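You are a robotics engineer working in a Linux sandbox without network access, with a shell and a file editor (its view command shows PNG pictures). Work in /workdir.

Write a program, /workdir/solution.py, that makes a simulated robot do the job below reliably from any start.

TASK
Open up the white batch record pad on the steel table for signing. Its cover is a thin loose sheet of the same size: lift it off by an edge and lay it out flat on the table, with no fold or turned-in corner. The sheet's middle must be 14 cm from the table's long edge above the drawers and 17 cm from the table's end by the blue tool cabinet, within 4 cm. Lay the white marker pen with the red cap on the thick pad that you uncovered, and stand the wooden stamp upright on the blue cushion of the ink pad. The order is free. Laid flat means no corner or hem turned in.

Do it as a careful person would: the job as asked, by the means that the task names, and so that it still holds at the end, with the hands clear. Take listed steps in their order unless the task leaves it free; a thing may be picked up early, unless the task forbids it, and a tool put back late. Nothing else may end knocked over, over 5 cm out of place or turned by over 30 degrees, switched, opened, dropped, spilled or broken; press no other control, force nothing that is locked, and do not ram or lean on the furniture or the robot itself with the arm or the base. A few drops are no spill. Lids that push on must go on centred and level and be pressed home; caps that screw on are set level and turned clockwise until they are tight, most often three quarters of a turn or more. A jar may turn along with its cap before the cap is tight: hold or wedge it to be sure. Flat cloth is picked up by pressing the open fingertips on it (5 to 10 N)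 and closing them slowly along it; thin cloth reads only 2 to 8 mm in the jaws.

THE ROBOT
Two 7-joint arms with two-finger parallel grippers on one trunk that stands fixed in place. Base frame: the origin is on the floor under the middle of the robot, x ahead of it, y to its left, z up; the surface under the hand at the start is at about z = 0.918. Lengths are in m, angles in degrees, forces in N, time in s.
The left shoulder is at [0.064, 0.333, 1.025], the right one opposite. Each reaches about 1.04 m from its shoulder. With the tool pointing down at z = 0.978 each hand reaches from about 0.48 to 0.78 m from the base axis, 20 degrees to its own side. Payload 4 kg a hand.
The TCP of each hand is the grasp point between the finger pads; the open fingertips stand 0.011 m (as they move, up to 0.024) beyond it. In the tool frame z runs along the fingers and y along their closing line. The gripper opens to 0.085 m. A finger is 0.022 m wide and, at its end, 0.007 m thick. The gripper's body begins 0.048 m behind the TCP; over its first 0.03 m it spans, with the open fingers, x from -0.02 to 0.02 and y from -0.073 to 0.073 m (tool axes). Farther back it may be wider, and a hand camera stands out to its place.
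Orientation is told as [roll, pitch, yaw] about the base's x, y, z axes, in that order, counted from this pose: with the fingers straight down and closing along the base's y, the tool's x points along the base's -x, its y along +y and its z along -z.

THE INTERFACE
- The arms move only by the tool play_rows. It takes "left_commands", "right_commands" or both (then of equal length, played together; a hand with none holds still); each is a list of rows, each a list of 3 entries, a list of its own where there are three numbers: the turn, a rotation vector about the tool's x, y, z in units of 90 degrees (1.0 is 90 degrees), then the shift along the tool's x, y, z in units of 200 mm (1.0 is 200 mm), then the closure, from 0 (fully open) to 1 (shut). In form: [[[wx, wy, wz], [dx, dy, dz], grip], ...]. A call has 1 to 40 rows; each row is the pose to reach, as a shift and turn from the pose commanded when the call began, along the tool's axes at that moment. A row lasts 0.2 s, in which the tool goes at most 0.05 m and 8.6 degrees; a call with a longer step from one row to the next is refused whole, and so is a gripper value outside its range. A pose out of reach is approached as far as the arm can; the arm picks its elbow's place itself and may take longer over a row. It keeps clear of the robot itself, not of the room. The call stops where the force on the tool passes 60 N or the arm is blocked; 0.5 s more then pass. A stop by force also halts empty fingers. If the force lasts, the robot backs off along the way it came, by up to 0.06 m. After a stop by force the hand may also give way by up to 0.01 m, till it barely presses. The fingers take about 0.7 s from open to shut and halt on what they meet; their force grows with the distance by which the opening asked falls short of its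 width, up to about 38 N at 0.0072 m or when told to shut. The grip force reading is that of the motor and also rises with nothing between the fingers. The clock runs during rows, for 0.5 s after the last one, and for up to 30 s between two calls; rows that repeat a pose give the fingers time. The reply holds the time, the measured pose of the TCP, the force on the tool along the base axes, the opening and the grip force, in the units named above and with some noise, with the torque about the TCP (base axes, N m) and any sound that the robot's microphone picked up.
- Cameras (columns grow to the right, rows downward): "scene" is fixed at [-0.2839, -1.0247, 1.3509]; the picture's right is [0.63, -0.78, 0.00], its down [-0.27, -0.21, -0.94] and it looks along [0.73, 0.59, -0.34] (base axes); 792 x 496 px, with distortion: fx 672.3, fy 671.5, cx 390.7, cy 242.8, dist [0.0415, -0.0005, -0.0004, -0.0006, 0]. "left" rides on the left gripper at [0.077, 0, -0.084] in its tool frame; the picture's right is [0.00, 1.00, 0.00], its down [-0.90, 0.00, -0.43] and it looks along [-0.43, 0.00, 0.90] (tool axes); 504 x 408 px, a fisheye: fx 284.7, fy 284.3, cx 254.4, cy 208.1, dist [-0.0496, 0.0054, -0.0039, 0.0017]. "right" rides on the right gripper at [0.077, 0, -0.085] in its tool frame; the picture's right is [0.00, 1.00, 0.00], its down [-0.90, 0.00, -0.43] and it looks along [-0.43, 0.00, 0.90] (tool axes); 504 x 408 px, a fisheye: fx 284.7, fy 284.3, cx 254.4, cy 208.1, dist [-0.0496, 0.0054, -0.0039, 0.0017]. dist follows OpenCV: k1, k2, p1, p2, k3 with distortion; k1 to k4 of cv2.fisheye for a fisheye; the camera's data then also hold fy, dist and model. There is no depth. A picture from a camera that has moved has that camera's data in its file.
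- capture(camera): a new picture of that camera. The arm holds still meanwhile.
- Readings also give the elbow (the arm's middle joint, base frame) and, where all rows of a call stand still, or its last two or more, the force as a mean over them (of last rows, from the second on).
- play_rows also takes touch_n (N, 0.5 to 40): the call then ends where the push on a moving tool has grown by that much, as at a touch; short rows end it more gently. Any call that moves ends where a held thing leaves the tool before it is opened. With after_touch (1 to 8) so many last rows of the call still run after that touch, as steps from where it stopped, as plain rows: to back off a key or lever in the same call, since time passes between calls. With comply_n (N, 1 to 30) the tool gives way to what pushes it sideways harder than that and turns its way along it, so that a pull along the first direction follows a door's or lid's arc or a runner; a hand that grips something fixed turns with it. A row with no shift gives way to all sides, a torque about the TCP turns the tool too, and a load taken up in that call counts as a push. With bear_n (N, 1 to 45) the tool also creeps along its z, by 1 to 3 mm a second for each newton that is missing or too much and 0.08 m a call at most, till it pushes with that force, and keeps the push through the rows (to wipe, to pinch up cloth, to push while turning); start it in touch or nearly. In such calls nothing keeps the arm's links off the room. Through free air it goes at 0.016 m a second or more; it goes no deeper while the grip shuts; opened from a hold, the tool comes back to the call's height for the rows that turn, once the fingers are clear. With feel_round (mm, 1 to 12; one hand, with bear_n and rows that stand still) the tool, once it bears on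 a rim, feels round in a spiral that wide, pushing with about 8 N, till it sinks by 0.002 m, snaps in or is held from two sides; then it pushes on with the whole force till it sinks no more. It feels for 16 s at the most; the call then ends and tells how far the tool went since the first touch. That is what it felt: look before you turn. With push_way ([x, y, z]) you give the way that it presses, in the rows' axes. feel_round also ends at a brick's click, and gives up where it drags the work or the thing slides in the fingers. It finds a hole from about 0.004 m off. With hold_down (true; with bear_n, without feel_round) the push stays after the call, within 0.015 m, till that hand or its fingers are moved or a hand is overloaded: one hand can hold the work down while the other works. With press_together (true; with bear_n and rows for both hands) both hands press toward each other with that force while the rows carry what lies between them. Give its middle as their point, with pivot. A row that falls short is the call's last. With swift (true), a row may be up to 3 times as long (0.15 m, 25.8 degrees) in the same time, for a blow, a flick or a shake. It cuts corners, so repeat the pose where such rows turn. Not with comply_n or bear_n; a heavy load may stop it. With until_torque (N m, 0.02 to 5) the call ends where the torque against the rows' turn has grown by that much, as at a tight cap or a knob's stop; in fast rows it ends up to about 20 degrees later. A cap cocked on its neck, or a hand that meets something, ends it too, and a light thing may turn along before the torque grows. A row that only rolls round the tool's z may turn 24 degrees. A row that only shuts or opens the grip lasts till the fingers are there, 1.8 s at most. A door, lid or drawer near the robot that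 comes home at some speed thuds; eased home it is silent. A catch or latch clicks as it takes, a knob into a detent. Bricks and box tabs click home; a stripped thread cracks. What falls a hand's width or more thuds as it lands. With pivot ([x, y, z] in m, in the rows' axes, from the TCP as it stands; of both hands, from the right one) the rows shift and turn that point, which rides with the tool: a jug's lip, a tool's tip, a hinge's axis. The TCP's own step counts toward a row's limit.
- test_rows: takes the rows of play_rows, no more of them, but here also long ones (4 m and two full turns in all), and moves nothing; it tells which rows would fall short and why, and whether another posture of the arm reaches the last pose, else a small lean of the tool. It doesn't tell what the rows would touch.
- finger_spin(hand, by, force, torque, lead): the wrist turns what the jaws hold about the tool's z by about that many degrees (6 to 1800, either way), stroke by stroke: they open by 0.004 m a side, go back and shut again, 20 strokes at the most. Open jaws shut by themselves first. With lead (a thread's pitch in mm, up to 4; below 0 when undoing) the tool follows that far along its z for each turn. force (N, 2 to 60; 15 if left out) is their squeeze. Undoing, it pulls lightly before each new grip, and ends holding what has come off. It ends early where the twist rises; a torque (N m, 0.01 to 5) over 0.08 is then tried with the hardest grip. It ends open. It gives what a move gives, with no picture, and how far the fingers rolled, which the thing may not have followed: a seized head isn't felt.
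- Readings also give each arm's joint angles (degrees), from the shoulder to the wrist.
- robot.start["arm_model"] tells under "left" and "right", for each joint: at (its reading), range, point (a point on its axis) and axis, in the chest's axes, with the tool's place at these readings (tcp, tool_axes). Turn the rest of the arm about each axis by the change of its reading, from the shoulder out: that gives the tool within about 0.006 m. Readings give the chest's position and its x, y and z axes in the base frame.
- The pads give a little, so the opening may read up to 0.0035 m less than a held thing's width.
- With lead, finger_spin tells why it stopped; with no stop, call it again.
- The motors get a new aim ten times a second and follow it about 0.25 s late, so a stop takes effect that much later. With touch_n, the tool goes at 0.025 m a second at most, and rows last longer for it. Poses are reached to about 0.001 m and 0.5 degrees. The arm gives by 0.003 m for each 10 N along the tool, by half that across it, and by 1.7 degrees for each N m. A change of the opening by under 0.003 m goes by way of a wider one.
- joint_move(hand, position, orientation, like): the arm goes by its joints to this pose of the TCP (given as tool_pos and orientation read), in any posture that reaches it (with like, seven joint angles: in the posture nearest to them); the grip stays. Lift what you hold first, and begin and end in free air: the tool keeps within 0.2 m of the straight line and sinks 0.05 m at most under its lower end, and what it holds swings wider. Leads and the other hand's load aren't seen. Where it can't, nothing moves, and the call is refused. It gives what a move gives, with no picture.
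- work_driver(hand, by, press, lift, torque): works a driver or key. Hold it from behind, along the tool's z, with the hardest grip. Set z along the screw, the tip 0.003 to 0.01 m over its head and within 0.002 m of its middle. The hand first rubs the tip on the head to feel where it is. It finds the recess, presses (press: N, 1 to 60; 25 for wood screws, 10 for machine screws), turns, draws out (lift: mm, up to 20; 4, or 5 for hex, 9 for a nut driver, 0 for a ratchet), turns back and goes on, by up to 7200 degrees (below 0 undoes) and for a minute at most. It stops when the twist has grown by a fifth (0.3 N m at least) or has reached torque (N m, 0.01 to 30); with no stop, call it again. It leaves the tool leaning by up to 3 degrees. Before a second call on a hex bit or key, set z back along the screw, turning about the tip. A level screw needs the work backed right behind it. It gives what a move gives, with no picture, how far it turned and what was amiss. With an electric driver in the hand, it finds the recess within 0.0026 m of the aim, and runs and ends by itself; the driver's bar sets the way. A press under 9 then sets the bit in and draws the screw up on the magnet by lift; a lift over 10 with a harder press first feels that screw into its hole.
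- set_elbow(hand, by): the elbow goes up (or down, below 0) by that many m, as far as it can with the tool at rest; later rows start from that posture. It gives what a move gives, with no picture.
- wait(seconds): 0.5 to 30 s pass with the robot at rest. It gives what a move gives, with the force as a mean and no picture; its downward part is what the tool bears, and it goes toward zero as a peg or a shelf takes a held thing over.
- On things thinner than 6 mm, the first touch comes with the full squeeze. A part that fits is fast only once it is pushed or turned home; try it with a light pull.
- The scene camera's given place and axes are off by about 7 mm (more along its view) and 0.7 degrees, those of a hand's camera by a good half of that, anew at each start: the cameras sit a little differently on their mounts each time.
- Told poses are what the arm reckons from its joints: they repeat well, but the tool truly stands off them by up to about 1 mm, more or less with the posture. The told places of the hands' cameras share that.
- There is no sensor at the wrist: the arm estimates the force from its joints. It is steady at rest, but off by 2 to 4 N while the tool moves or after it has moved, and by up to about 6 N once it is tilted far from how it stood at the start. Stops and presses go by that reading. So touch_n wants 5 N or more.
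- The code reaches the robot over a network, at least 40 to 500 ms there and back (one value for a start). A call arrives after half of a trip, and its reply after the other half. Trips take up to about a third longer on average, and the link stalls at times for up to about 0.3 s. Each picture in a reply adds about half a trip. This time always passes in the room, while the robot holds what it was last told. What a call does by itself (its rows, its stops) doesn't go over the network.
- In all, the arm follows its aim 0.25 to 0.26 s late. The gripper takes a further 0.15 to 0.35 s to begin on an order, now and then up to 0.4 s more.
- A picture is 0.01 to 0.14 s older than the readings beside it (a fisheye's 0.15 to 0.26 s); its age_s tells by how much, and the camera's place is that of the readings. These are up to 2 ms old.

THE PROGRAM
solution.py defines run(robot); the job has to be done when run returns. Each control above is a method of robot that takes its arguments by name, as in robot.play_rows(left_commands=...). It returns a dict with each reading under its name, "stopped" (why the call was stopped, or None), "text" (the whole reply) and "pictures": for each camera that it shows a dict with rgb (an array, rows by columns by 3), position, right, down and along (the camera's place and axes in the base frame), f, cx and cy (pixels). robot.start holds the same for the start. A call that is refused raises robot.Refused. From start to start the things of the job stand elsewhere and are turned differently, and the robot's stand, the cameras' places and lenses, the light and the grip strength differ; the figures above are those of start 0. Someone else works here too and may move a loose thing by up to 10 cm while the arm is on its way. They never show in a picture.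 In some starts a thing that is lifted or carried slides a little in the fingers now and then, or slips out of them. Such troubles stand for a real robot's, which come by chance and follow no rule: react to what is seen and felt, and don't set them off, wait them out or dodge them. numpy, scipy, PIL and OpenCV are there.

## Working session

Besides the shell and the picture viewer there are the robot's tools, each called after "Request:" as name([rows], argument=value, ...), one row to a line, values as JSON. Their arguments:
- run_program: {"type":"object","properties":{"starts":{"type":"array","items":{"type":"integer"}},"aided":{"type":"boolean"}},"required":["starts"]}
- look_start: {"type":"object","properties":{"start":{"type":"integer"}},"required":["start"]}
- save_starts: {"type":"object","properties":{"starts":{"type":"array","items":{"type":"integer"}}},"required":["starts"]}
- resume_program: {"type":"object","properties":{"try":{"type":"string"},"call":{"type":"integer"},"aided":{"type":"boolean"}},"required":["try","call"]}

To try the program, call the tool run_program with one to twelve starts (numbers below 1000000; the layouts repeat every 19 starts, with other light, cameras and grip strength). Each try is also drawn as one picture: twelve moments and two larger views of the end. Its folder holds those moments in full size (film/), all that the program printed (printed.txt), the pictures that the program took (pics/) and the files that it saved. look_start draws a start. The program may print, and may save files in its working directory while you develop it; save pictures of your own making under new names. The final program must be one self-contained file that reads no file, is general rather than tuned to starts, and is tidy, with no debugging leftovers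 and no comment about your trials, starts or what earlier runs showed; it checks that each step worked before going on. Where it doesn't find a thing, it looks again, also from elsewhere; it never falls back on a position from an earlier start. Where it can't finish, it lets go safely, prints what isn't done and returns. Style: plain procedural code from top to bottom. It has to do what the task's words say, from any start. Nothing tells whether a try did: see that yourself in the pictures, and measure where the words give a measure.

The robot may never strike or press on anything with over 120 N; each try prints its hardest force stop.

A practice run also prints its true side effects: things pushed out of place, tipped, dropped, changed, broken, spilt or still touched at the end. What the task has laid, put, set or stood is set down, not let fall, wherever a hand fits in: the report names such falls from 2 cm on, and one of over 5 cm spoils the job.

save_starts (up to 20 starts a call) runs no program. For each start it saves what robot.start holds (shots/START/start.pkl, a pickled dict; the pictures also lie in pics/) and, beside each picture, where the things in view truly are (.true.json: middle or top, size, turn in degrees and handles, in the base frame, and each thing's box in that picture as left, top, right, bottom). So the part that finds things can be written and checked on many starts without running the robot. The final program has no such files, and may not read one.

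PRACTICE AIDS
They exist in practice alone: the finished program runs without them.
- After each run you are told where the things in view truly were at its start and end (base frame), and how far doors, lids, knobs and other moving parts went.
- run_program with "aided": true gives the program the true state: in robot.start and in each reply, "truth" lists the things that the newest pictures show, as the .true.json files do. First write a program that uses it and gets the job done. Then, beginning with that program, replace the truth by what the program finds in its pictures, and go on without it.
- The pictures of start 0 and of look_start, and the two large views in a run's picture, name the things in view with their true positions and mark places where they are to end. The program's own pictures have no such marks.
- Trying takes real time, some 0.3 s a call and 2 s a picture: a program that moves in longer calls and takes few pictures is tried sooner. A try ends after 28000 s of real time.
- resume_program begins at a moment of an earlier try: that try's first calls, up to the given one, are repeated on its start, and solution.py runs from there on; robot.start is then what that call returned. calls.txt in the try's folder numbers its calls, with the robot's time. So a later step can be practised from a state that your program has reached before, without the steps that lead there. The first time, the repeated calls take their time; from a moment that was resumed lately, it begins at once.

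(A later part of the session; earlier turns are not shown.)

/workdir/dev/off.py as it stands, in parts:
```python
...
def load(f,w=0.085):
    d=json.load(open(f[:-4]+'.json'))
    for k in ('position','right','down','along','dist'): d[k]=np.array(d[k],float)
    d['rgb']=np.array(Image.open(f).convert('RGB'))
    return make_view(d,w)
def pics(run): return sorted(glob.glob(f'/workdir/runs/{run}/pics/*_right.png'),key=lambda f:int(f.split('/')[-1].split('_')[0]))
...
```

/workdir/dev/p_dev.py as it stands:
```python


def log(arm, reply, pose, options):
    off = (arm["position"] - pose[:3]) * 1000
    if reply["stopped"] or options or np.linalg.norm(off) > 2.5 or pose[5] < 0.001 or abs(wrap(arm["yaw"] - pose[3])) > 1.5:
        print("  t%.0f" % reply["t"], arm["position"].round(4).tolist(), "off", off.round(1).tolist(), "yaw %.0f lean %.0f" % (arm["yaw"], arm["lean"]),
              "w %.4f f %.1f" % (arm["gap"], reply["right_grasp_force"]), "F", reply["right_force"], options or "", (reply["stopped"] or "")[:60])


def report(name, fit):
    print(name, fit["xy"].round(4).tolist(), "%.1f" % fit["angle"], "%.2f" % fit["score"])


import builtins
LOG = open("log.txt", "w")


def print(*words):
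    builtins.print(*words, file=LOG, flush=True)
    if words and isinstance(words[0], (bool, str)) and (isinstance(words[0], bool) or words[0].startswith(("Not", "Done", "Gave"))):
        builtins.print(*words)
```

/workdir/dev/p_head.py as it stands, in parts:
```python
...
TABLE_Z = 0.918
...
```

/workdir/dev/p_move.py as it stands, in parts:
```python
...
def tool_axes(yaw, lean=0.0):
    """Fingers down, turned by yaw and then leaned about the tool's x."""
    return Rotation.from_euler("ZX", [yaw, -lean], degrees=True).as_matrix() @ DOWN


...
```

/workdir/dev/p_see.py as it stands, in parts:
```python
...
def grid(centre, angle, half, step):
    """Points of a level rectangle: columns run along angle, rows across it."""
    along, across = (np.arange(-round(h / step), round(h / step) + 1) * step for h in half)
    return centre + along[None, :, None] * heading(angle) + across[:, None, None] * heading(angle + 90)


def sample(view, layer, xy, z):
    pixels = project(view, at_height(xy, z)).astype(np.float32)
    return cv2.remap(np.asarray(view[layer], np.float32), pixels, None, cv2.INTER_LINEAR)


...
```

Request:
run_program(starts=[1,2,5,6,9,11])

```text
start 1: the program ran to its end; ended at 206 s after 107 calls; force stops 0; side effects: none; picture: runs/025_start1/film.png
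truly, at the start (base frame, m): batch record sheet middle [0.42, -0.58, 0.925], its own corners [[0.368, -0.506, 0.925], [0.368, -0.654, 0.925], [0.473, -0.654, 0.925], [0.473, -0.506, 0.925]], 100% lying open; steel table top [0.52, -0.07, 0.918], turned 0.0 degrees; marker pen middle [0.546, -0.369, 0.927], turned -150.0 degrees; batch record pad middle [0.42, -0.58, 0.921], turned 90.0 degrees; rubber stamp middle [0.338, -0.332, 0.957], turned 102.0 degrees; ink pad top [0.397, -0.222, 0.932], turned -89.0 degrees; ink pad middle [0.433, -0.221, 0.926], turned -89.0 degrees; gold cap middle [0.61, -0.09, 1.007], turned -103.0 degrees; gold cap middle [0.621, 0.03, 1.007], turned -75.0 degrees; sample bottle middle [0.61, -0.09, 0.964], turned -103.0 degrees; reject bottle middle [0.621, 0.03, 0.964], turned -75.0 degrees; start button middle [0.607, -0.465, 0.982], slid to -0.0 (shut 0.0, open 0.004); stop button middle [0.607, -0.53, 0.982], slid to -0.0 (shut 0.0, open 0.004); gold cap middle [0.709, -0.021, 1.007], turned -75.0 degrees; gold cap middle [0.63, 0.159, 1.007], turned -99.0 degrees; jog button middle [0.607, -0.595, 0.982], slid to -0.0 (shut 0.0, open 0.004)
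truly, at the end (base frame, m): batch record sheet middle [0.422, -0.797, 0.919], its own corners [[0.37, -0.723, 0.919], [0.369, -0.87, 0.923], [0.474, -0.871, 0.918], [0.475, -0.723, 0.918]], 100% lying open; steel table top [0.52, -0.07, 0.918], turned 0.0 degrees; marker pen middle [0.421, -0.58, 0.934], turned -89.0 degrees; batch record pad middle [0.422, -0.58, 0.921], turned 91.0 degrees; rubber stamp middle [0.398, -0.223, 0.971], turned 91.0 degrees; ink pad top [0.397, -0.221, 0.932], turned -89.0 degrees; jog button middle [0.607, -0.595, 0.982], slid to -0.0 (shut 0.0, open 0.004); stop button middle [0.607, -0.53, 0.982], slid to -0.0 (shut 0.0, open 0.004); counter reset button middle [0.607, -0.66, 0.982], slid to -0.0 (shut 0.0, open 0.004); start button middle [0.607, -0.465, 0.982], slid to -0.0 (shut 0.0, open 0.004); carton belt switch middle [0.609, -0.72, 0.986], turned to 0.0 degrees (shut 0.0, open 90.0); direction switch middle [0.695, -0.565, 0.986], turned to 0.0 degrees (shut 0.0, open 90.0); speed dial middle [0.695, -0.475, 0.986], turned to 45.0 degrees (shut 0.0, open 90.0); emergency stop middle [0.619, -0.84, 1.005], slid to 0.0 (shut 0.0, open 0.008); right table drawer middle [0.432, -0.5, 0.761], slid to 0.0 (shut 0.0, open 0.3); gold cap middle [0.596, 0.421, 1.011], turned -89.0 degrees
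truly, parts that move: start button slides from 0 (shut) to 4 (open) mm: -0 at the start, -0 to -0 on the way, -0 at the end; stop button slides from 0 (shut) to 4 (open) mm: -0 at the start, -0 to -0 on the way, -0 at the end; jog button slides from 0 (shut) to 4 (open) mm: -0 at the start, -0 to -0 on the way, -0 at the end; speed dial turns from 0 (shut) to 90 (open) degrees: 45 at the start, 45 to 45 on the way, 45 at the end; direction switch turns from 0 (shut) to 90 (open) degrees: 0 at the start, 0 to 0 on the way, 0 at the end; counter reset button slides from 0 (shut) to 4 (open) mm: -0 at the start, -0 to -0 on the way, -0 at the end; carton belt switch turns from 0 (shut) to 90 (open) degrees: 0 at the start, 0 to 0 on the way, 0 at the end; emergency stop slides from 0 (shut) to 8 (open) mm: 0 at the start, 0 to 0 on the way, 0 at the end
Done: the cover lies flat in its place
Done: the stamp stands on the cushion
Done: the marker lies on the open pad

start 2: the program ran to its end; ended at 220 s after 107 calls; force stops 0; side effects: none; picture: runs/025_start2/film.png
truly, at the start (base frame, m): batch record sheet middle [0.37, -0.63, 0.925], its own corners [[0.318, -0.556, 0.925], [0.318, -0.704, 0.925], [0.423, -0.704, 0.925], [0.423, -0.556, 0.925]], 100% lying open; steel table top [0.47, -0.12, 0.918], turned 0.0 degrees; marker pen middle [0.296, -0.513, 0.927], turned -15.0 degrees; batch record pad middle [0.37, -0.63, 0.921], turned 90.0 degrees; rubber stamp middle [0.504, -0.265, 0.957], turned -138.0 degrees; ink pad top [0.316, -0.382, 0.932], turned -89.0 degrees; gold cap middle [0.571, -0.02, 1.007], turned -75.0 degrees; gold cap middle [0.56, -0.14, 1.007], turned -103.0 degrees; reject bottle middle [0.571, -0.02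, 0.964], turned -75.0 degrees; sample bottle middle [0.56, -0.14, 0.964], turned -103.0 degrees; gold cap middle [0.659, -0.071, 1.007], turned -75.0 degrees; gold cap middle [0.58, 0.109, 1.007], turned -99.0 degrees; sample bottle middle [0.659, -0.071, 0.964], turned -75.0 degrees; white bottle middle [0.58, 0.109, 0.964], turned -99.0 degrees; gold cap middle [0.671, 0.059, 1.007], turned -108.0 degrees; ink pad middle [0.352, -0.381, 0.926], turned -89.0 degrees
truly, at the end (base frame, m): batch record sheet middle [0.368, -0.846, 0.919], its own corners [[0.316, -0.772, 0.92], [0.315, -0.92, 0.918], [0.42, -0.921, 0.918], [0.421, -0.773, 0.918]], 100% lying open; steel table top [0.47, -0.12, 0.918], turned 0.0 degrees; marker pen middle [0.37, -0.635, 0.934], turned -90.0 degrees; batch record pad middle [0.371, -0.63, 0.921], turned 90.0 degrees; rubber stamp middle [0.316, -0.383, 0.971], turned -88.0 degrees; ink pad top [0.316, -0.382, 0.932], turned -89.0 degrees; jog button middle [0.557, -0.645, 0.982], slid to -0.0 (shut 0.0, open 0.004); stop button middle [0.557, -0.58, 0.982], slid to -0.0 (shut 0.0, open 0.004); counter reset button middle [0.557, -0.71, 0.982], slid to -0.0 (shut 0.0, open 0.004); start button middle [0.557, -0.515, 0.982], slid to -0.0 (shut 0.0, open 0.004); carton belt switch middle [0.559, -0.77, 0.986], turned to 0.0 degrees (shut 0.0, open 90.0); direction switch middle [0.645, -0.615, 0.986], turned to 0.0 degrees (shut 0.0, open 90.0); gold cap middle [0.546, 0.371, 1.011], turned -89.0 degrees; ink pad middle [0.352, -0.381, 0.926], turned -89.0 degrees; speed dial middle [0.645, -0.525, 0.986], turned to 45.0 degrees (shut 0.0, open 90.0); gold cap middle [0.562, 0.221, 1.007], turned -114.0 degrees
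truly, parts that move: start button slides from 0 (shut) to 4 (open) mm: -0 at the start, -0 to -0 on the way, -0 at the end; stop button slides from 0 (shut) to 4 (open) mm: -0 at the start, -0 to -0 on the way, -0 at the end; speed dial turns from 0 (shut) to 90 (open) degrees: 45 at the start, 45 to 45 on the way, 45 at the end; jog button slides from 0 (shut) to 4 (open) mm: -0 at the start, -0 to -0 on the way, -0 at the end; direction switch turns from 0 (shut) to 90 (open) degrees: 0 at the start, 0 to 0 on the way, 0 at the end; counter reset button slides from 0 (shut) to 4 (open) mm: -0 at the start, -0 to -0 on the way, -0 at the end; carton belt switch turns from 0 (shut) to 90 (open) degrees: 0 at the start, 0 to 0 on the way, 0 at the end; emergency stop slides from 0 (shut) to 8 (open) mm: 0 at the start, 0 to 0 on the way, 0 at the end
Done: the cover lies flat in its place
Done: the stamp stands on the cushion
Done: the marker lies on the open pad

start 5: the program ran to its end; ended at 198 s after 107 calls; force stops 0; side effects: none; picture: runs/025_start5/film.png
truly, at the start (base frame, m): batch record sheet middle [0.37, -0.58, 0.925], its own corners [[0.318, -0.506, 0.925], [0.318, -0.654, 0.925], [0.423, -0.654, 0.925], [0.423, -0.506, 0.925]], 100% lying open; steel table top [0.47, -0.07, 0.918], turned 0.0 degrees; marker pen middle [0.527, -0.307, 0.927], turned -104.0 degrees; batch record pad middle [0.37, -0.58, 0.921], turned 90.0 degrees; rubber stamp middle [0.671, -0.236, 0.957], turned 131.0 degrees; ink pad top [0.335, -0.088, 0.932], turned -167.0 degrees; ink pad middle [0.343, -0.123, 0.926], turned -167.0 degrees; gold cap middle [0.56, -0.09, 1.007], turned -103.0 degrees; stop button middle [0.557, -0.53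, 0.982], slid to -0.0 (shut 0.0, open 0.004); start button middle [0.557, -0.465, 0.982], slid to -0.0 (shut 0.0, open 0.004); jog button middle [0.557, -0.595, 0.982], slid to -0.0 (shut 0.0, open 0.004); gold cap middle [0.571, 0.03, 1.007], turned -75.0 degrees; sample bottle middle [0.56, -0.09, 0.964], turned -103.0 degrees; counter reset button middle [0.557, -0.66, 0.982], slid to -0.0 (shut 0.0, open 0.004); reject bottle middle [0.571, 0.03, 0.964], turned -75.0 degrees; speed dial middle [0.645, -0.475, 0.986], turned to 45.0 degrees (shut 0.0, open 90.0)
truly, at the end (base frame, m): batch record sheet middle [0.369, -0.8, 0.919], its own corners [[0.319, -0.725, 0.918], [0.315, -0.873, 0.918], [0.42, -0.875, 0.918], [0.424, -0.727, 0.918]], 100% lying open; steel table top [0.47, -0.07, 0.918], turned 0.0 degrees; marker pen middle [0.369, -0.582, 0.934], turned -90.0 degrees; batch record pad middle [0.37, -0.58, 0.921], turned 90.0 degrees; rubber stamp middle [0.336, -0.086, 0.971], turned -167.0 degrees; ink pad top [0.335, -0.088, 0.932], turned -167.0 degrees; jog button middle [0.557, -0.595, 0.982], slid to -0.0 (shut 0.0, open 0.004); stop button middle [0.557, -0.53, 0.982], slid to -0.0 (shut 0.0, open 0.004); counter reset button middle [0.557, -0.66, 0.982], slid to -0.0 (shut 0.0, open 0.004); start button middle [0.557, -0.465, 0.982], slid to -0.0 (shut 0.0, open 0.004); carton belt switch middle [0.559, -0.72, 0.986], turned to 0.0 degrees (shut 0.0, open 90.0); direction switch middle [0.645, -0.565, 0.986], turned to 0.0 degrees (shut 0.0, open 90.0); gold cap middle [0.562, 0.271, 1.007], turned -114.0 degrees; speed dial middle [0.645, -0.475, 0.986], turned to 45.0 degrees (shut 0.0, open 90.0); gold cap middle [0.546, 0.421, 1.011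], turned -89.0 degrees; emergency stop middle [0.569, -0.84, 1.005], slid to 0.0 (shut 0.0, open 0.008)
truly, parts that move: stop button slides from 0 (shut) to 4 (open) mm: -0 at the start, -0 to -0 on the way, -0 at the end; start button slides from 0 (shut) to 4 (open) mm: -0 at the start, -0 to -0 on the way, -0 at the end; jog button slides from 0 (shut) to 4 (open) mm: -0 at the start, -0 to -0 on the way, -0 at the end; counter reset button slides from 0 (shut) to 4 (open) mm: -0 at the start, -0 to -0 on the way, -0 at the end; speed dial turns from 0 (shut) to 90 (open) degrees: 45 at the start, 45 to 45 on the way, 45 at the end; direction switch turns from 0 (shut) to 90 (open) degrees: 0 at the start, 0 to 0 on the way, 0 at the end; carton belt switch turns from 0 (shut) to 90 (open) degrees: 0 at the start, 0 to 0 on the way, 0 at the end; emergency stop slides from 0 (shut) to 8 (open) mm: 0 at the start, 0 to 0 on the way, 0 at the end
Done: the cover lies flat in its place
Done: the stamp stands on the cushion
Done: the marker lies on the open pad

start 6: the program ran to its end; ended at 196 s after 107 calls; force stops 0; side effects: none; picture: runs/025_start6/film.png
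truly, at the start (base frame, m): batch record sheet middle [0.42, -0.58, 0.925], its own corners [[0.368, -0.506, 0.925], [0.368, -0.654, 0.925], [0.473, -0.654, 0.925], [0.473, -0.506, 0.925]], 100% lying open; steel table top [0.52, -0.07, 0.918], turned 0.0 degrees; marker pen middle [0.334, -0.356, 0.927], turned 71.0 degrees; batch record pad middle [0.42, -0.58, 0.921], turned 90.0 degrees; rubber stamp middle [0.593, -0.175, 0.957], turned -13.0 degrees; ink pad top [0.355, -0.043, 0.932], turned -155.0 degrees; gold cap middle [0.61, -0.09, 1.007], turned -103.0 degrees; gold cap middle [0.621, 0.03, 1.007], turned -75.0 degrees; ink pad middle [0.37, -0.076, 0.926], turned -155.0 degrees; sample bottle middle [0.61, -0.09, 0.964], turned -103.0 degrees; reject bottle middle [0.621, 0.03, 0.964], turned -75.0 degrees; gold cap middle [0.709, -0.021, 1.007], turned -75.0 degrees; gold cap middle [0.63, 0.159, 1.007], turned -99.0 degrees; sample bottle middle [0.709, -0.021, 0.964], turned -75.0 degrees; white bottle middle [0.63, 0.159, 0.964], turned -99.0 degrees; gold cap middle [0.721, 0.109, 1.007], turned -108.0 degrees
truly, at the end (base frame, m): batch record sheet middle [0.42, -0.795, 0.918], its own corners [[0.367, -0.721, 0.918], [0.367, -0.868, 0.918], [0.472, -0.869, 0.918], [0.472, -0.721, 0.918]], 100% lying open; steel table top [0.52, -0.07, 0.918], turned 0.0 degrees; marker pen middle [0.422, -0.583, 0.934], turned 90.0 degrees; batch record pad middle [0.42, -0.58, 0.921], turned 90.0 degrees; rubber stamp middle [0.355, -0.04, 0.971], turned 25.0 degrees; ink pad top [0.355, -0.043, 0.932], turned -155.0 degrees; jog button middle [0.607, -0.595, 0.982], slid to -0.0 (shut 0.0, open 0.004); stop button middle [0.607, -0.53, 0.982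], slid to -0.0 (shut 0.0, open 0.004); counter reset button middle [0.607, -0.66, 0.982], slid to -0.0 (shut 0.0, open 0.004); start button middle [0.607, -0.465, 0.982], slid to -0.0 (shut 0.0, open 0.004); carton belt switch middle [0.609, -0.72, 0.986], turned to 0.0 degrees (shut 0.0, open 90.0); direction switch middle [0.695, -0.565, 0.986], turned to 0.0 degrees (shut 0.0, open 90.0); speed dial middle [0.695, -0.475, 0.986], turned to 45.0 degrees (shut 0.0, open 90.0); emergency stop middle [0.619, -0.84, 1.005], slid to 0.0 (shut 0.0, open 0.008); gold cap middle [0.612, 0.271, 1.007], turned -114.0 degrees; gold cap middle [0.596, 0.421, 1.011], turned -89.0 degrees
truly, parts that move: start button slides from 0 (shut) to 4 (open) mm: -0 at the start, -0 to -0 on the way, -0 at the end; stop button slides from 0 (shut) to 4 (open) mm: -0 at the start, -0 to -0 on the way, -0 at the end; jog button slides from 0 (shut) to 4 (open) mm: -0 at the start, -0 to -0 on the way, -0 at the end; speed dial turns from 0 (shut) to 90 (open) degrees: 45 at the start, 45 to 45 on the way, 45 at the end; direction switch turns from 0 (shut) to 90 (open) degrees: 0 at the start, 0 to 0 on the way, 0 at the end; counter reset button slides from 0 (shut) to 4 (open) mm: -0 at the start, -0 to -0 on the way, -0 at the end; carton belt switch turns from 0 (shut) to 90 (open) degrees: 0 at the start, 0 to 0 on the way, 0 at the end; emergency stop slides from 0 (shut) to 8 (open) mm: 0 at the start, 0 to 0 on the way, 0 at the end
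Done: the cover lies flat in its place
Done: the stamp stands on the cushion
Done: the marker lies on the open pad

start 9: the program ran to its end; ended at 294 s after 134 calls; force stops 0; side effects: none; picture: runs/025_start9/film.png
truly, at the start (base frame, m): batch record sheet middle [0.42, -0.58, 0.925], its own corners [[0.368, -0.506, 0.925], [0.368, -0.654, 0.925], [0.473, -0.654, 0.925], [0.473, -0.506, 0.925]], 100% lying open; steel table top [0.52, -0.07, 0.918], turned 0.0 degrees; marker pen middle [0.366, -0.351, 0.927], turned 89.0 degrees; batch record pad middle [0.42, -0.58, 0.921], turned 90.0 degrees; rubber stamp middle [0.651, -0.35, 0.957], turned 46.0 degrees; ink pad top [0.433, -0.134, 0.932], turned -78.0 degrees; gold cap middle [0.621, 0.03, 1.007], turned -75.0 degrees; gold cap middle [0.61, -0.09, 1.007], turned -103.0 degrees; ink pad middle [0.468, -0.126, 0.926], turned -78.0 degrees; reject bottle middle [0.621, 0.03, 0.964], turned -75.0 degrees; sample bottle middle [0.61, -0.09, 0.964], turned -103.0 degrees; gold cap middle [0.63, 0.159, 1.007], turned -99.0 degrees; start button middle [0.607, -0.465, 0.982], slid to -0.0 (shut 0.0, open 0.004); gold cap middle [0.709, -0.021, 1.007], turned -75.0 degrees; white bottle middle [0.63, 0.159, 0.964], turned -99.0 degrees; stop button middle [0.607, -0.53, 0.982], slid to -0.0 (shut 0.0, open 0.004)
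truly, at the end (base frame, m): batch record sheet middle [0.425, -0.797, 0.918], its own corners [[0.374, -0.722, 0.918], [0.371, -0.87, 0.918], [0.476, -0.872, 0.918], [0.479, -0.724, 0.918]], 100% lying open; steel table top [0.52, -0.07, 0.918], turned 0.0 degrees; marker pen middle [0.424, -0.586, 0.933], turned 90.0 degrees; batch record pad middle [0.42, -0.58, 0.921], turned 90.0 degrees; rubber stamp middle [0.433, -0.136, 0.971], turned 106.0 degrees; ink pad top [0.433, -0.134, 0.932], turned -78.0 degrees; jog button middle [0.607, -0.595, 0.982], slid to -0.0 (shut 0.0, open 0.004); stop button middle [0.607, -0.53, 0.982], slid to -0.0 (shut 0.0, open 0.004); counter reset button middle [0.607, -0.66, 0.982], slid to -0.0 (shut 0.0, open 0.004); start button middle [0.607, -0.465, 0.982], slid to -0.0 (shut 0.0, open 0.004); carton belt switch middle [0.609, -0.72, 0.986], turned to 0.0 degrees (shut 0.0, open 90.0); direction switch middle [0.695, -0.565, 0.986], turned to 0.0 degrees (shut 0.0, open 90.0); speed dial middle [0.695, -0.475, 0.986], turned to 45.0 degrees (shut 0.0, open 90.0); gold cap middle [0.612, 0.271, 1.007], turned -114.0 degrees; emergency stop middle [0.619, -0.84, 1.005], slid to 0.0 (shut 0.0, open 0.008); right table drawer middle [0.432, -0.5, 0.761], slid to 0.0 (shut 0.0, open 0.3)
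truly, parts that move: start button slides from 0 (shut) to 4 (open) mm: -0 at the start, -0 to -0 on the way, -0 at the end; stop button slides from 0 (shut) to 4 (open) mm: -0 at the start, -0 to -0 on the way, -0 at the end; speed dial turns from 0 (shut) to 90 (open) degrees: 45 at the start, 45 to 45 on the way, 45 at the end; jog button slides from 0 (shut) to 4 (open) mm: -0 at the start, -0 to -0 on the way, -0 at the end; direction switch turns from 0 (shut) to 90 (open) degrees: 0 at the start, 0 to 0 on the way, 0 at the end; counter reset button slides from 0 (shut) to 4 (open) mm: -0 at the start, -0 to -0 on the way, -0 at the end; carton belt switch turns from 0 (shut) to 90 (open) degrees: 0 at the start, 0 to 0 on the way, 0 at the end; emergency stop slides from 0 (shut) to 8 (open) mm: 0 at the start, 0 to 0 on the way, 0 at the end
Done: the cover lies flat in its place
Done: the stamp stands on the cushion
Done: the marker lies on the open pad

start 11: the program ran to its end; ended at 212 s after 108 calls; force stops 0; side effects: none; picture: runs/025_start11/film.png
truly, at the start (base frame, m): batch record sheet middle [0.42, -0.53, 0.925], its own corners [[0.368, -0.456, 0.925], [0.368, -0.604, 0.925], [0.473, -0.604, 0.925], [0.473, -0.456, 0.925]], 100% lying open; steel table top [0.52, -0.02, 0.918], turned 0.0 degrees; marker pen middle [0.443, -0.343, 0.927], turned -154.0 degrees; batch record pad middle [0.42, -0.53, 0.921], turned 90.0 degrees; rubber stamp middle [0.656, -0.314, 0.957], turned -108.0 degrees; ink pad top [0.509, -0.211, 0.932], turned 48.0 degrees; gold cap middle [0.61, -0.04, 1.007], turned -103.0 degrees; gold cap middle [0.621, 0.08, 1.007], turned -75.0 degrees; sample bottle middle [0.61, -0.04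, 0.964], turned -103.0 degrees; start button middle [0.607, -0.415, 0.982], slid to -0.0 (shut 0.0, open 0.004); stop button middle [0.607, -0.48, 0.982], slid to -0.0 (shut 0.0, open 0.004); ink pad middle [0.482, -0.187, 0.926], turned 48.0 degrees; jog button middle [0.607, -0.545, 0.982], slid to -0.0 (shut 0.0, open 0.004); reject bottle middle [0.621, 0.08, 0.964], turned -75.0 degrees; counter reset button middle [0.607, -0.61, 0.982], slid to -0.0 (shut 0.0, open 0.004); gold cap middle [0.709, 0.029, 1.007], turned -75.0 degrees
truly, at the end (base frame, m): batch record sheet middle [0.42, -0.751, 0.918], its own corners [[0.371, -0.675, 0.918], [0.365, -0.823, 0.918], [0.47, -0.828, 0.918], [0.476, -0.68, 0.918]], 100% lying open; steel table top [0.52, -0.02, 0.918], turned 0.0 degrees; marker pen middle [0.418, -0.528, 0.934], turned -91.0 degrees; batch record pad middle [0.42, -0.53, 0.921], turned 90.0 degrees; rubber stamp middle [0.51, -0.211, 0.971], turned -133.0 degrees; ink pad top [0.509, -0.211, 0.932], turned 48.0 degrees; jog button middle [0.607, -0.545, 0.982], slid to -0.0 (shut 0.0, open 0.004); stop button middle [0.607, -0.48, 0.982], slid to -0.0 (shut 0.0, open 0.004); counter reset button middle [0.607, -0.61, 0.982], slid to -0.0 (shut 0.0, open 0.004); start button middle [0.607, -0.415, 0.982], slid to -0.0 (shut 0.0, open 0.004); carton belt switch middle [0.609, -0.67, 0.986], turned to 0.0 degrees (shut 0.0, open 90.0); direction switch middle [0.695, -0.515, 0.986], turned to 0.0 degrees (shut 0.0, open 90.0); speed dial middle [0.695, -0.425, 0.986], turned to 45.0 degrees (shut 0.0, open 90.0); gold cap middle [0.612, 0.321, 1.007], turned -114.0 degrees; emergency stop middle [0.619, -0.79, 1.005], slid to 0.0 (shut 0.0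, open 0.008); right table drawer middle [0.432, -0.45, 0.761], slid to 0.0 (shut 0.0, open 0.3)
truly, parts that move: start button slides from 0 (shut) to 4 (open) mm: -0 at the start, -0 to -0 on the way, -0 at the end; stop button slides from 0 (shut) to 4 (open) mm: -0 at the start, -0 to -0 on the way, -0 at the end; jog button slides from 0 (shut) to 4 (open) mm: -0 at the start, -0 to -0 on the way, -0 at the end; counter reset button slides from 0 (shut) to 4 (open) mm: -0 at the start, -0 to -0 on the way, -0 at the end; speed dial turns from 0 (shut) to 90 (open) degrees: 45 at the start, 45 to 45 on the way, 45 at the end; direction switch turns from 0 (shut) to 90 (open) degrees: 0 at the start, 0 to 0 on the way, 0 at the end; carton belt switch turns from 0 (shut) to 90 (open) degrees: 0 at the start, 0 to 0 on the way, 0 at the end; emergency stop slides from 0 (shut) to 8 (open) mm: 0 at the start, 0 to 0 on the way, 0 at the end
Done: the cover lies flat in its place
Done: the stamp stands on the cushion
Done: the marker lies on the open pad
```

```bash
cd /workdir/runs; cut -c1-170 025_start9/log.txt; for s in 1 2 5 6 11; do echo == $s; grep -E "overhang|^pad|^carry|lean 0 w 0.0000.*touch_n|lean -0 w 0.0000.*touch_n" 025_start$s/log.txt | cut -c1-110 | awk '{printf "%s | ", $0} END {print ""}' | sed -E 's/off \[[^]]*\] yaw[^F]*F//g'; done
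```

```text
pad [0.4247, -0.5797] -91.0 0.88
calib [ 4.207e-01 -5.800e-01 -4.000e-04  4.400e-03  4.000e-04] [ 0.1 -0.3 -0.1  0.3  0.1  0.4 -0.1 -0.4]
goal {'xy': array([ 0.42345387, -0.79802922]), 'angle': np.float64(-90.5)}
goal {'xy': array([ 0.42510132, -0.79994334]), 'angle': np.float64(-89.0)}
ink pad [0.435, -0.1357] -78.3 0.95
stamp [0.6506, -0.3505] 45.8 0.97
marker [0.3663, -0.3504] 87.9 0.95
cover [0.4204, -0.5796] -90.9 0.91
overhang None
  t97 [0.42, -0.5804, 0.9581] off [-0.4, -0.8, -0.6] yaw 90 lean -0 w 0.0000 f 22.1 F [-0.2, 1.9, -0.7]  
  t100 [0.4203, -0.5802, 0.9498] off [0.3, 0.2, 9.1] yaw 90 lean 0 w 0.0000 f 22.3 F [0.4, 0.9, 0.5] {'touch_n': 5} stopped in row 8 (right hand): the force on the tool c
  t102 [0.4203, -0.5797, 0.9561] off [0.0, 0.5, 0.3] yaw 90 lean 0 w 0.0000 f 22.0 F [0.1, 1.1, -1.7]  
  t104 [0.4206, -0.5798, 0.9497] off [0.3, -0.1, 9.0] yaw 90 lean 0 w 0.0000 f 22.6 F [-0.6, 2.9, 0.9] {'touch_n': 5} stopped in row 6 (right hand): the force on the tool
  t108 [0.4056, -0.6093, 0.9499] off [-0.3, 0.1, 0.2] yaw 90 lean 0 w 0.0000 f 22.0 F [-1.4, 4.6, 3.7] {'bear_n': 3} 
  t110 [0.4054, -0.6094, 0.9693] off [-0.2, -0.1, -0.6] yaw 90 lean 0 w 0.0000 f 22.4 F [-1.1, 2.8, -0.2]  
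  t112 [0.4047, -0.6097, 1.0877] off [-0.7, -0.3, -0.3] yaw 90 lean 0 w 0.0000 f 21.9 F [-1.6, 2.0, -2.2]  
cover [0.4055, -0.6105] -90.3 0.89
overhang 0.015563520270948757
  t124 [0.3376, -0.6101, 0.9459] off [-0.4, 0.1, 6.6] yaw 90 lean 43 w 0.0200 f 0.0 F [-2.4, 2.4, 0.6] {'touch_n': 5} stopped in row 13 (right hand): the force on the too
  t127 [0.3488, -0.6112, 0.9461] off [0.2, -1.0, 0.2] yaw 90 lean 43 w 0.0205 f 0.0 F [-3.5, 1.0, 2.1] {'touch_n': 15} 
  t128 [0.351, -0.6109, 0.9482] off [0.4, 0.4, -1.0] yaw 90 lean 48 w 0.0205 f 0.1 F [-0.3, 1.0, -0.9] {'touch_n': 15} 
  t130 [0.3511, -0.611, 0.9485] off [0.1, -0.1, 0.3] yaw 90 lean 48 w 0.0008 f 38.8 F [0.4, 1.5, -0.3]  
  t132 [0.3541, -0.611, 0.9744] off [0.0, 0.0, 0.9] yaw 90 lean 48 w 0.0008 f 38.9 F [0.3, 0.6, -0.3]  
  t138 [0.3905, -0.7992, 1.0451] off [0.1, -0.4, -1.5] yaw 90 lean 55 w 0.0008 f 39.1 F [0.3, 0.9, -1.4]  
  t144 [0.355, -0.7985, 0.9516] off [-0.4, 0.2, 0.0] yaw 90 lean 55 w 0.0008 f 39.1 F [-0.4, 0.0, -1.3] {'touch_n': 10} 
cover [0.4253, -0.797] -91.9 0.91
cushion [0.4338, -0.1348] -78.3 0.97
stamp [0.652, -0.351] 45.7 0.97
stamp [0.6519, -0.3509] 45.0 0.97
grasp {'position': array([ 0.65189784, -0.35091783,  0.98      ]), 'yaw': np.float64(224.96032078514864), 'score': np.float64(-0.004586232448096262)}
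  t170 [0.6522, -0.3516, 0.9812] off [0.3, -0.7, 1.2] yaw 225 lean -0 w 0.0548 f 0.0 F [-0.4, -0.6, 1.3] {'touch_n': 6} 
  t172 [0.6522, -0.3515, 0.9817] off [0.0, 0.1, 0.5] yaw 225 lean -0 w 0.0313 f 39.0 F [-1.2, 0.0, 3.0]  
carry [[0.652, -0.352, 1.012, 225.1], [0.63, -0.156, 1.012, 225.1], [0.434, -0.135, 1.012, 281.708]] -12.845074467892383
  t174 [0.6518, -0.3507, 1.0107] off [-0.4, 0.8, -1.0] yaw 225 lean -0 w 0.0313 f 39.1 F [0.6, -1.5, -0.8]  
  t181 [0.4353, -0.1353, 1.0126] off [1.4, -0.3, 0.9] yaw 281 lean -0 w 0.0305 f 38.4 F [0.5, 3.4, -0.6]  
cushion [0.4333, -0.1335] -78.4 0.98
  t186 [0.4351, -0.1351, 0.996] off [-0.2, 0.2, 12.0] yaw 281 lean -0 w 0.0305 f 39.2 F [0.8, 2.4, -0.7] {'touch_n': 5} stopped in row 16 (right hand): the force on the t
cushion [0.4337, -0.135] -78.3 0.97
stamp [0.434, -0.1365] 105.1 0.97
pad [0.4213, -0.5807] 89.5 0.91
marker [0.3659, -0.3495] 88.0 0.95
marker searched [0.4499, -0.3512] 62.1 0.95
pad [0.4213, -0.5807] 89.5 0.92
marker [0.4501, -0.3507] 62.2 0.94
marker [0.4498, -0.3506] 62.0 0.91
grasp {'position': array([ 0.44979067, -0.35064431,  0.944     ]), 'yaw': np.float64(61.99870376916661), 'score': np.float64(-0.0010064811541669627)}
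  t229 [0.4495, -0.3506, 0.9435] off [-0.3, 0.0, -0.5] yaw 62 lean 0 w 0.0340 f 0.0 F [0.0, 0.4, 2.3] {'touch_n': 6} 
  t230 [0.4497, -0.3506, 0.9439] off [0.2, 0.0, 0.4] yaw 62 lean 0 w 0.0167 f 39.1 F [0.1, 0.2, 1.8]  
carry [[0.45, -0.351, 0.974, 61.8], [0.435, -0.466, 0.974, 75.63], [0.421, -0.581, 0.974, 89.46]] -9.0
  t232 [0.4496, -0.351, 0.9744] off [-0.1, -0.4, 0.5] yaw 62 lean 0 w 0.0167 f 39.6 F [1.5, 2.1, 0.4]  
  t236 [0.4256, -0.5394, 0.9721] off [4.3, 41.3, -1.8] yaw 84 lean -0 w 0.0000 f 31.1 F [-0.3, 0.4, -0.4]  stopped in row 15 (right hand): the held thing left the tool
  t238 [0.4262, -0.5385, 1.0889] off [0.6, 0.9, 0.9] yaw 84 lean -0 w 0.0000 f 31.0 F [1.6, 0.7, -3.0]  
pad [0.4213, -0.581] 89.4 0.90
marker [0.4336, -0.4932] 76.7 0.88
marker [0.4339, -0.4908] 77.6 0.92
pad [0.4215, -0.5813] 89.4 0.90
marker [0.4337, -0.4934] 76.7 0.88
marker [0.4327, -0.4926] 77.0 0.93
marker [0.433, -0.4918] 77.3 0.91
grasp {'position': array([ 0.43295338, -0.49182343,  0.944     ]), 'yaw': np.float64(77.29910390005278), 'score': np.float64(-0.0014955195002639243)}
  t257 [0.4328, -0.4925, 0.9478] off [-0.2, -0.7, 3.8] yaw 77 lean 0 w 0.0343 f 0.0 F [0.0, 2.9, 0.5] {'touch_n': 6} stopped in row 12 (right hand): the force on the tool
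  t259 [0.4328, -0.4923, 0.949] off [-0.2, 0.0, -0.3] yaw 77 lean 0 w 0.0167 f 38.9 F [-0.5, 2.9, -1.5]  
carry [[0.433, -0.492, 0.979, 77.0], [0.427, -0.537, 0.979, 83.205], [0.421, -0.582, 0.979, 89.411]] -9.0
  t261 [0.4326, -0.492, 0.9796] off [-0.2, 0.3, 0.6] yaw 77 lean 0 w 0.0167 f 39.2 F [-0.5, 0.3, -1.3]  
  t264 [0.4217, -0.5821, 0.9787] off [0.2, -0.3, -0.3] yaw 89 lean 0 w 0.0167 f 38.9 F [-1.1, 1.3, 0.2]  
pad [0.4209, -0.5802] 89.9 0.88
  t269 [0.4225, -0.5823, 0.9559] off [0.8, -0.2, 14.9] yaw 89 lean 0 w 0.0165 f 39.1 F [-0.2, 0.5, 2.8] {'touch_n': 5} stopped in row 18 (right hand): the force on the to
  t271 [0.4226, -0.5822, 0.9562] off [0.1, 0.1, 15.2] yaw 90 lean -0 w 0.0165 f 38.7 F [0.1, 1.2, 2.2] {'touch_n': 5} stopped in row 4 (right hand): the force on the tool
pad [0.421, -0.581] 89.5 0.89
marker [0.4238, -0.5843] 89.0 0.94
cover [0.4258, -0.7971] -91.7 0.90
  t288 [0.4367, -0.1345, 1.0882] off [3.0, 0.5, 0.2] yaw 102 lean 0 w 0.0853 f 0.0 F [-1.1, 1.9, -0.1]  
cushion [0.4338, -0.1349] -78.3 0.97
stamp [0.4342, -0.1366] 105.0 0.97
pad [0.4211, -0.5806] 89.5 0.89
marker [0.4238, -0.584] 88.9 0.94
Done: the cover lies flat in its place
Done: the stamp stands on the cushion
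Done: the marker lies on the open pad
== 1
pad [0.4204, -0.5804] -90.8 0.89 | overhang None |   t79 [0.42, -0.5807, 0.9501]  [0.4, 0.9, 0.5] {'touch_n |   t83 [0.4201, -0.5806, 0.9501]  [1.2, 1.2, 1.0] {'touch_n | overhang 0.014937285501200881 | carry [[0.338, -0.334, 1.01, 101.7], [0.368, -0.279, 1.01, 96.247], [0.397, -0.224, 1.01, 90.794]] -9.0 | pad [0.4221, -0.5823] 90.7 0.92 | carry [[0.516, -0.388, 0.974, 209.6], [0.469, -0.502, 0.974, 240.15], [0.422, -0.616, 0.974, 270.7]] -9.0 | pad [0.4226, -0.5821] 90.6 0.90 | pad [0.4221, -0.582] 90.6 0.88 | pad [0.422, -0.5821] 90.6 0.88 | 
== 2
pad [0.3708, -0.6293] -90.2 0.89 | overhang None |   t84 [0.3708, -0.6322, 0.9501]  [-0.6, 0.3, 1.9] {'touch |   t89 [0.3712, -0.6325, 0.9502]  [0.0, -0.5, 1.6] {'touch | overhang 0.014654994142951955 | carry [[0.504, -0.267, 1.01, 221.1], [0.411, -0.326, 1.01, 221.1], [0.318, -0.385, 1.01, 271.332]] -9.21160000 | pad [0.3726, -0.6326] 90.2 0.90 | carry [[0.294, -0.512, 0.974, 164.0], [0.334, -0.572, 0.974, 127.105], [0.373, -0.633, 0.974, 90.209]] -9.0 | pad [0.372, -0.6305] 90.4 0.85 | pad [0.3724, -0.6325] 90.1 0.85 | pad [0.3725, -0.6325] 90.1 0.86 | 
== 5
pad [0.368, -0.5836] -90.6 0.90 | overhang None |   t72 [0.3691, -0.5781, 0.9495]  [1.1, -0.3, 0.7] {'touch_ |   t76 [0.3692, -0.5783, 0.9494]  [1.6, 0.2, 1.0] {'touch_n | overhang 0.015227767287754858 | carry [[0.669, -0.235, 1.011, 131.3], [0.502, -0.161, 1.011, 162.069], [0.334, -0.087, 1.011, 192.837]] -9.0 | pad [0.3694, -0.5803] 89.9 0.91 | carry [[0.528, -0.304, 0.974, 75.9], [0.449, -0.442, 0.974, 82.921], [0.369, -0.58, 0.974, 89.942]] -9.0 | pad [0.3688, -0.5793] 90.2 0.87 | pad [0.3693, -0.5804] 89.8 0.87 | pad [0.3695, -0.58] 90.0 0.86 | 
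== 6
pad [0.4193, -0.5796] -90.8 0.88 | overhang None |   t73 [0.4203, -0.581, 0.95]  [-1.1, 0.7, 1.6] {'touch_n':  |   t77 [0.4206, -0.5812, 0.9503]  [-2.3, 1.4, 1.6] {'touch | overhang 0.01581865873067835 | carry [[0.593, -0.177, 1.011, 167.4], [0.474, -0.11, 1.011, 186.178], [0.356, -0.044, 1.011, 204.956]] -9.0 | pad [0.4208, -0.5817] 89.6 0.92 | carry [[0.333, -0.355, 0.974, 70.2], [0.377, -0.468, 0.974, 79.916], [0.421, -0.582, 0.974, 89.631]] -9.0 | pad [0.4201, -0.5798] 90.0 0.88 | pad [0.421, -0.5818] 89.5 0.89 | pad [0.4208, -0.5822] 89.5 0.88 | 
== 11
pad [0.4191, -0.5306] -91.0 0.90 | overhang None |   t74 [0.4186, -0.5305, 0.9499]  [-0.7, 0.5, 2.1] {'touch |   t78 [0.4189, -0.5304, 0.9499]  [0.4, -0.3, 1.4] {'touch | overhang 0.01556166675449264 | carry [[0.655, -0.317, 1.054, 252.4], [0.582, -0.265, 1.054, 240.012], [0.508, -0.213, 1.054, 227.623]] -25.16 | pad [0.4184, -0.5314] 89.4 0.92 | carry [[0.441, -0.347, 0.974, 205.4], [0.43, -0.439, 0.974, 237.415], [0.418, -0.531, 0.974, 269.429]] -9.0 | pad [0.4207, -0.533] 89.9 0.93 | pad [0.419, -0.5314] 89.5 0.86 | pad [0.4189, -0.5316] 89.5 0.86 | 
```

```bash
cd /workdir; cat dev/off.py; python3 dev/off.py 025_start9 025_start11 025_start2 025_start1
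```

```text
import json,glob,sys,time,pickle
from PIL import Image
exec(open('/workdir/dev/p_head.py').read()+open('/workdir/dev/p_see.py').read()+open('/workdir/dev/p_dev.py').read().split('import builtins')[0]+open('/workdir/dev/p_move.py').read()+open('/workdir/dev/p_job.py').read())
def load(f,w=0.085):
    d=json.load(open(f[:-4]+'.json'))
    for k in ('position','right','down','along','dist'): d[k]=np.array(d[k],float)
    d['rgb']=np.array(Image.open(f).convert('RGB'))
    return make_view(d,w)
def pics(run): return sorted(glob.glob(f'/workdir/runs/{run}/pics/*_right.png'),key=lambda f:int(f.split('/')[-1].split('_')[0]))
def cloud_pic(run):
    V=[load(f) for f in pics(run)[1:14]]
    sh=[l for l in open(f"/workdir/runs/{run}/log.txt") if l.startswith("calib")][-1].split("]")[0].split("[")[1].split()[2:]
    for v in V: v["position"]+=tool_axes(90)@np.array(sh,float)
    t0=time.time(); C=find_obstacles(V); print(run,len(C),time.time()-t0)
    G=grid(np.array([0.5,-0.33]),0,(0.33,0.48),0.0015)
    acc=0;n=1e-6
    for v in V[::2]:
        v['r']=v['rgb']; s=sample(v,'seen',G,TABLE_Z)[...,None]/(1e-4+np.linalg.norm(G-v['position'][:2],axis=2)[...,None]**2)**3
        acc=acc+sample(v,'r',G,TABLE_Z)*s; n=n+s
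    im=np.ascontiguousarray((acc/n)[...,::-1].astype(np.uint8))
    for p in C:
        c=((p[:2]-G[0,0])/0.0015).round().astype(int)
        col=cv2.applyColorMap(np.uint8([[min(255,(p[2]-TABLE_Z)/0.12*255)]]),cv2.COLORMAP_JET)[0,0].tolist()
        cv2.circle(im,tuple(c.tolist()),1,col,-1)
    return im[::-1]
if __name__=='__main__':
    cv2.imwrite('/workdir/dev/m.png',np.hstack([cloud_pic(r) for r in sys.argv[1:]]))
025_start9 1846 5.370342969894409
025_start11 2344 3.609983444213867
025_start2 1630 3.5439414978027344
025_start1 1948 3.465787649154663
```

View /workdir/dev/m.png

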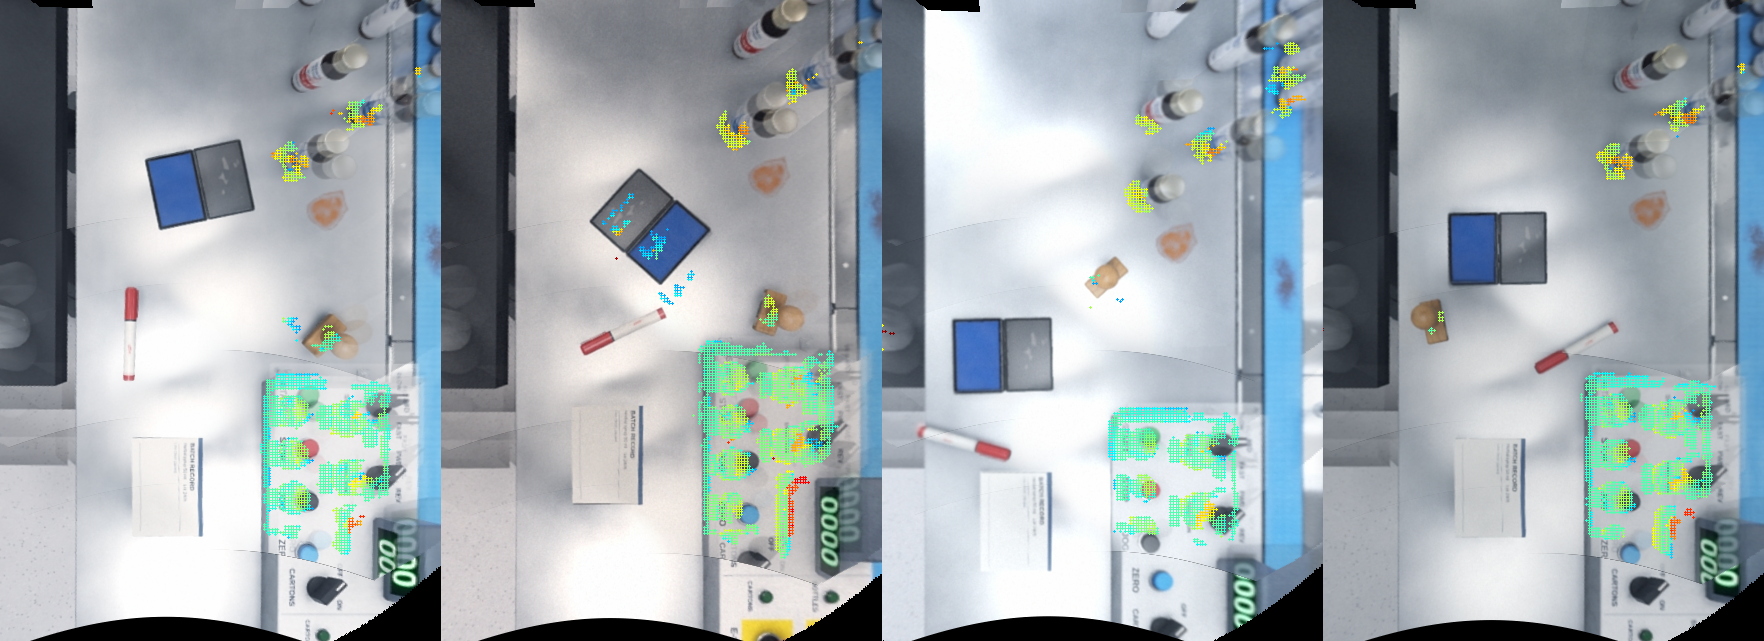

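```bash
cd /workdir; cat > dev/t9.py <<'EOF'
exec(open('/workdir/dev/off.py').read().split("if __name__")[0])
from multiprocessing import Pool
def sweep(views):
    step, window = 0.002, (7, 7)
    places = np.array([view["position"][:2] for view in views])
    low, high = places.min(axis=0) - [0.25, 0.12], places.max(axis=0) + [0.3, 0.2]
    points = grid((low + high) / 2, 0, (high - low) / 2, step)
    heights = TABLE_Z + np.arange(-0.01, 0.125, 0.005)
    A=[];B=[];B4=[]
    for z in heights:
        patches = []
        for view in views:
            grey = sample(view, "grey", points, z)
            detail = cv2.GaussianBlur(grey, (0, 0), 0.7) - cv2.GaussianBlur(grey, (0, 0), 2.0)
            seen = cv2.erode(sample(view, "seen", points, z), np.ones((9, 9), np.uint8)) > 0.99
            detail *= seen
            patches.append((detail, np.sqrt(abs(cv2.blur(detail * detail, window)) + 1e-4), seen))
        f=lambda p,q: cv2.blur(p[0]*q[0],window)/(p[1]*q[1])
        n1=np.array([f(p,q) for p,q in zip(patches,patches[1:])]); n2=np.array([f(p,q) for p,q in zip(patches,patches[2:])])
        s1=np.array([p[2]&q[2] for p,q in zip(patches,patches[1:])])
        A.append(np.minimum(np.minimum(n1[1:],n1[:-1]),n2).max(0))
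        B.append(n1.sum(0)/np.maximum(s1.sum(0),2))
        B4.append(np.minimum(np.minimum(n1[2:],n1[:-2]),n1[1:-1]).max(0))
    return points,heights,np.array(A,np.float16),np.array(B,np.float16),np.array(B4,np.float16)
def one(run):
    V=[load(f) for f in pics(run)[1:14]]
    sh=[l for l in open(f"/workdir/runs/{run}/log.txt") if l.startswith("calib")][-1].split("]")[0].split("[")[1].split()
    for v in V: v["position"]+=tool_axes(90)@np.array(sh[2:],float)
    st=[l for l in open(f"/workdir/runs/{run}/log.txt") if l.startswith("stamp")][0].split("]")[0].split("[")[1].split(",")
    pickle.dump((np.array(sh[:2],float),np.array(st,float),*sweep(V)),open(f'/tmp/sw_{run}.pkl','wb'))
runs=[r.split('/')[-1] for r in sorted(glob.glob('/workdir/runs/018_*')+glob.glob('/workdir/runs/025_*'))]
if __name__=='__main__':
    with Pool(4) as p: p.map(one,runs)
EOF
time python3 dev/t9.py
cat > dev/t10.py <<'EOF'
import pickle,glob,numpy as np
Z=.918
D=[(f,pickle.load(open(f,'rb'))) for f in sorted(glob.glob('/tmp/sw_*.pkl'))]
def ev(name,fn):
    out=[]
    for f,(pad,st,P,H,A,B,B4) in D:
        S,thr=fn(A.astype(np.float32),B.astype(np.float32),B4.astype(np.float32))
        tops=H[S.argmax(0)]; tall=(S.max(0)>thr)&(tops>Z+.033)
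        C=np.dstack([P,tops])[::2,::2][tall[::2,::2]]
        C=C[np.linalg.norm(C[:,:2]-st,axis=1)>0.04]
        R=C[:,:2]-pad
        bs=[np.linalg.norm(R-b,axis=1)<0.035 for b in ([.19,.49],[.201,.61],[.289,.559],[.21,.739],[.301,.689])]
        box=(R[:,0]>.135)&(R[:,1]<.17)
        front=box&(R[:,0]<.16)&(R[:,1]>0); side=box&(R[:,1]>.145)&(R[:,0]<.3)
        false=~(np.any(bs,0)|box|(R[:,0]>.32)|(R[:,0]<-.17))
        out.append(f"{false.sum()}/{bs[0].sum()}^{(C[bs[0],2].max()-Z)*1000 if bs[0].any() else 0:.0f}/{front.sum()},{side.sum()}")
    print(name,*out)
ev('A.75',lambda A,B,B4:(A,.75))
for t in (.3,.4,.5): ev(f'A.75 B{t}',lambda A,B,B4:(A*(B>t),.75))
for t in (.4,.5,.6): ev(f'A.6 B{t}',lambda A,B,B4:(A*(B>t),.6))
for t in (.5,.6): ev(f'B{t}',lambda A,B,B4:(B,t))
for t in (.6,.7): ev(f'A.7 B4 {t}',lambda A,B,B4:(A*(B4>t),.7))
EOF
python3 dev/t10.py
```

```text
A.75 0/84^90/166,139 2/108^90/169,119 3/103^95/160,145 2/98^90/160,205 11/110^90/145,153 125/87^90/178,132 4/82^85/137,190 1/93^90/179,187 10/114^90/147,125 17/106^90/147,133
A.75 B0.3 0/84^90/166,139 2/108^90/170,125 2/103^95/161,147 2/96^90/160,206 11/110^90/145,159 101/87^90/178,133 1/82^85/138,192 1/94^90/179,188 10/114^90/147,127 11/105^90/147,133
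A.75 B0.4 0/84^90/166,139 0/108^90/170,124 1/103^95/161,144 2/94^90/158,204 9/110^90/145,158 60/87^90/178,133 0/79^85/139,193 1/93^90/175,183 10/113^90/147,125 5/105^90/147,129
A.75 B0.5 0/84^90/166,139 0/105^90/170,119 0/102^95/160,133 2/90^90/152,196 3/110^90/144,150 8/87^90/178,132 0/75^85/139,191 1/92^90/168,176 9/112^90/145,120 1/105^90/147,119
A.6 B0.4 24/131^90/179,167 7/145^90/191,159 18/147^95/167,176 25/121^90/184,226 24/150^90/157,194 73/120^95/183,189 3/112^85/178,221 10/121^95/202,219 30/146^90/161,143 25/141^90/157,157
A.6 B0.5 18/130^90/180,164 7/145^90/188,146 7/146^95/164,157 14/113^90/178,214 8/143^90/156,175 16/118^95/182,177 3/97^85/178,219 6/117^95/198,210 17/143^90/158,129 7/141^90/154,146
A.6 B0.6 13/124^90/178,155 6/138^90/183,126 6/142^95/160,141 2/103^90/152,175 1/138^90/153,148 23/119^95/181,156 1/87^85/170,208 3/109^95/177,172 12/137^90/155,114 5/136^90/152,135
B0.5 146/172^110/193,183 170/169^90/209,165 122/176^95/194,164 69/142^100/188,220 136/172^90/190,181 137/174^120/233,191 92/125^90/195,226 38/146^95/216,223 172/171^90/186,129 149/175^90/186,156
B0.6 55/145^95/191,161 75/152^90/203,133 41/161^95/191,144 23/120^100/156,177 29/153^90/188,151 57/144^95/227,164 15/95^90/184,211 11/121^95/186,179 56/149^90/180,112 42/156^90/184,136
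A.7 B4 0.6 0/61^90/167,152 0/107^90/173,124 0/102^95/161,130 2/86^95/164,206 8/114^90/146,139 2/65^90/175,143 0/73^85/149,199 0/93^90/187,178 9/106^90/152,121 0/103^90/146,125
A.7 B4 0.7 0/52^85/161,140 0/92^90/172,114 0/95^95/157,105 0/71^95/156,185 4/99^90/141,125 2/57^90/169,123 0/64^85/139,176 0/78^90/170,165 7/92^90/150,106 0/91^90/141,110
real	0m25.090s
user	0m45.262s
sys	0m2.108s
```

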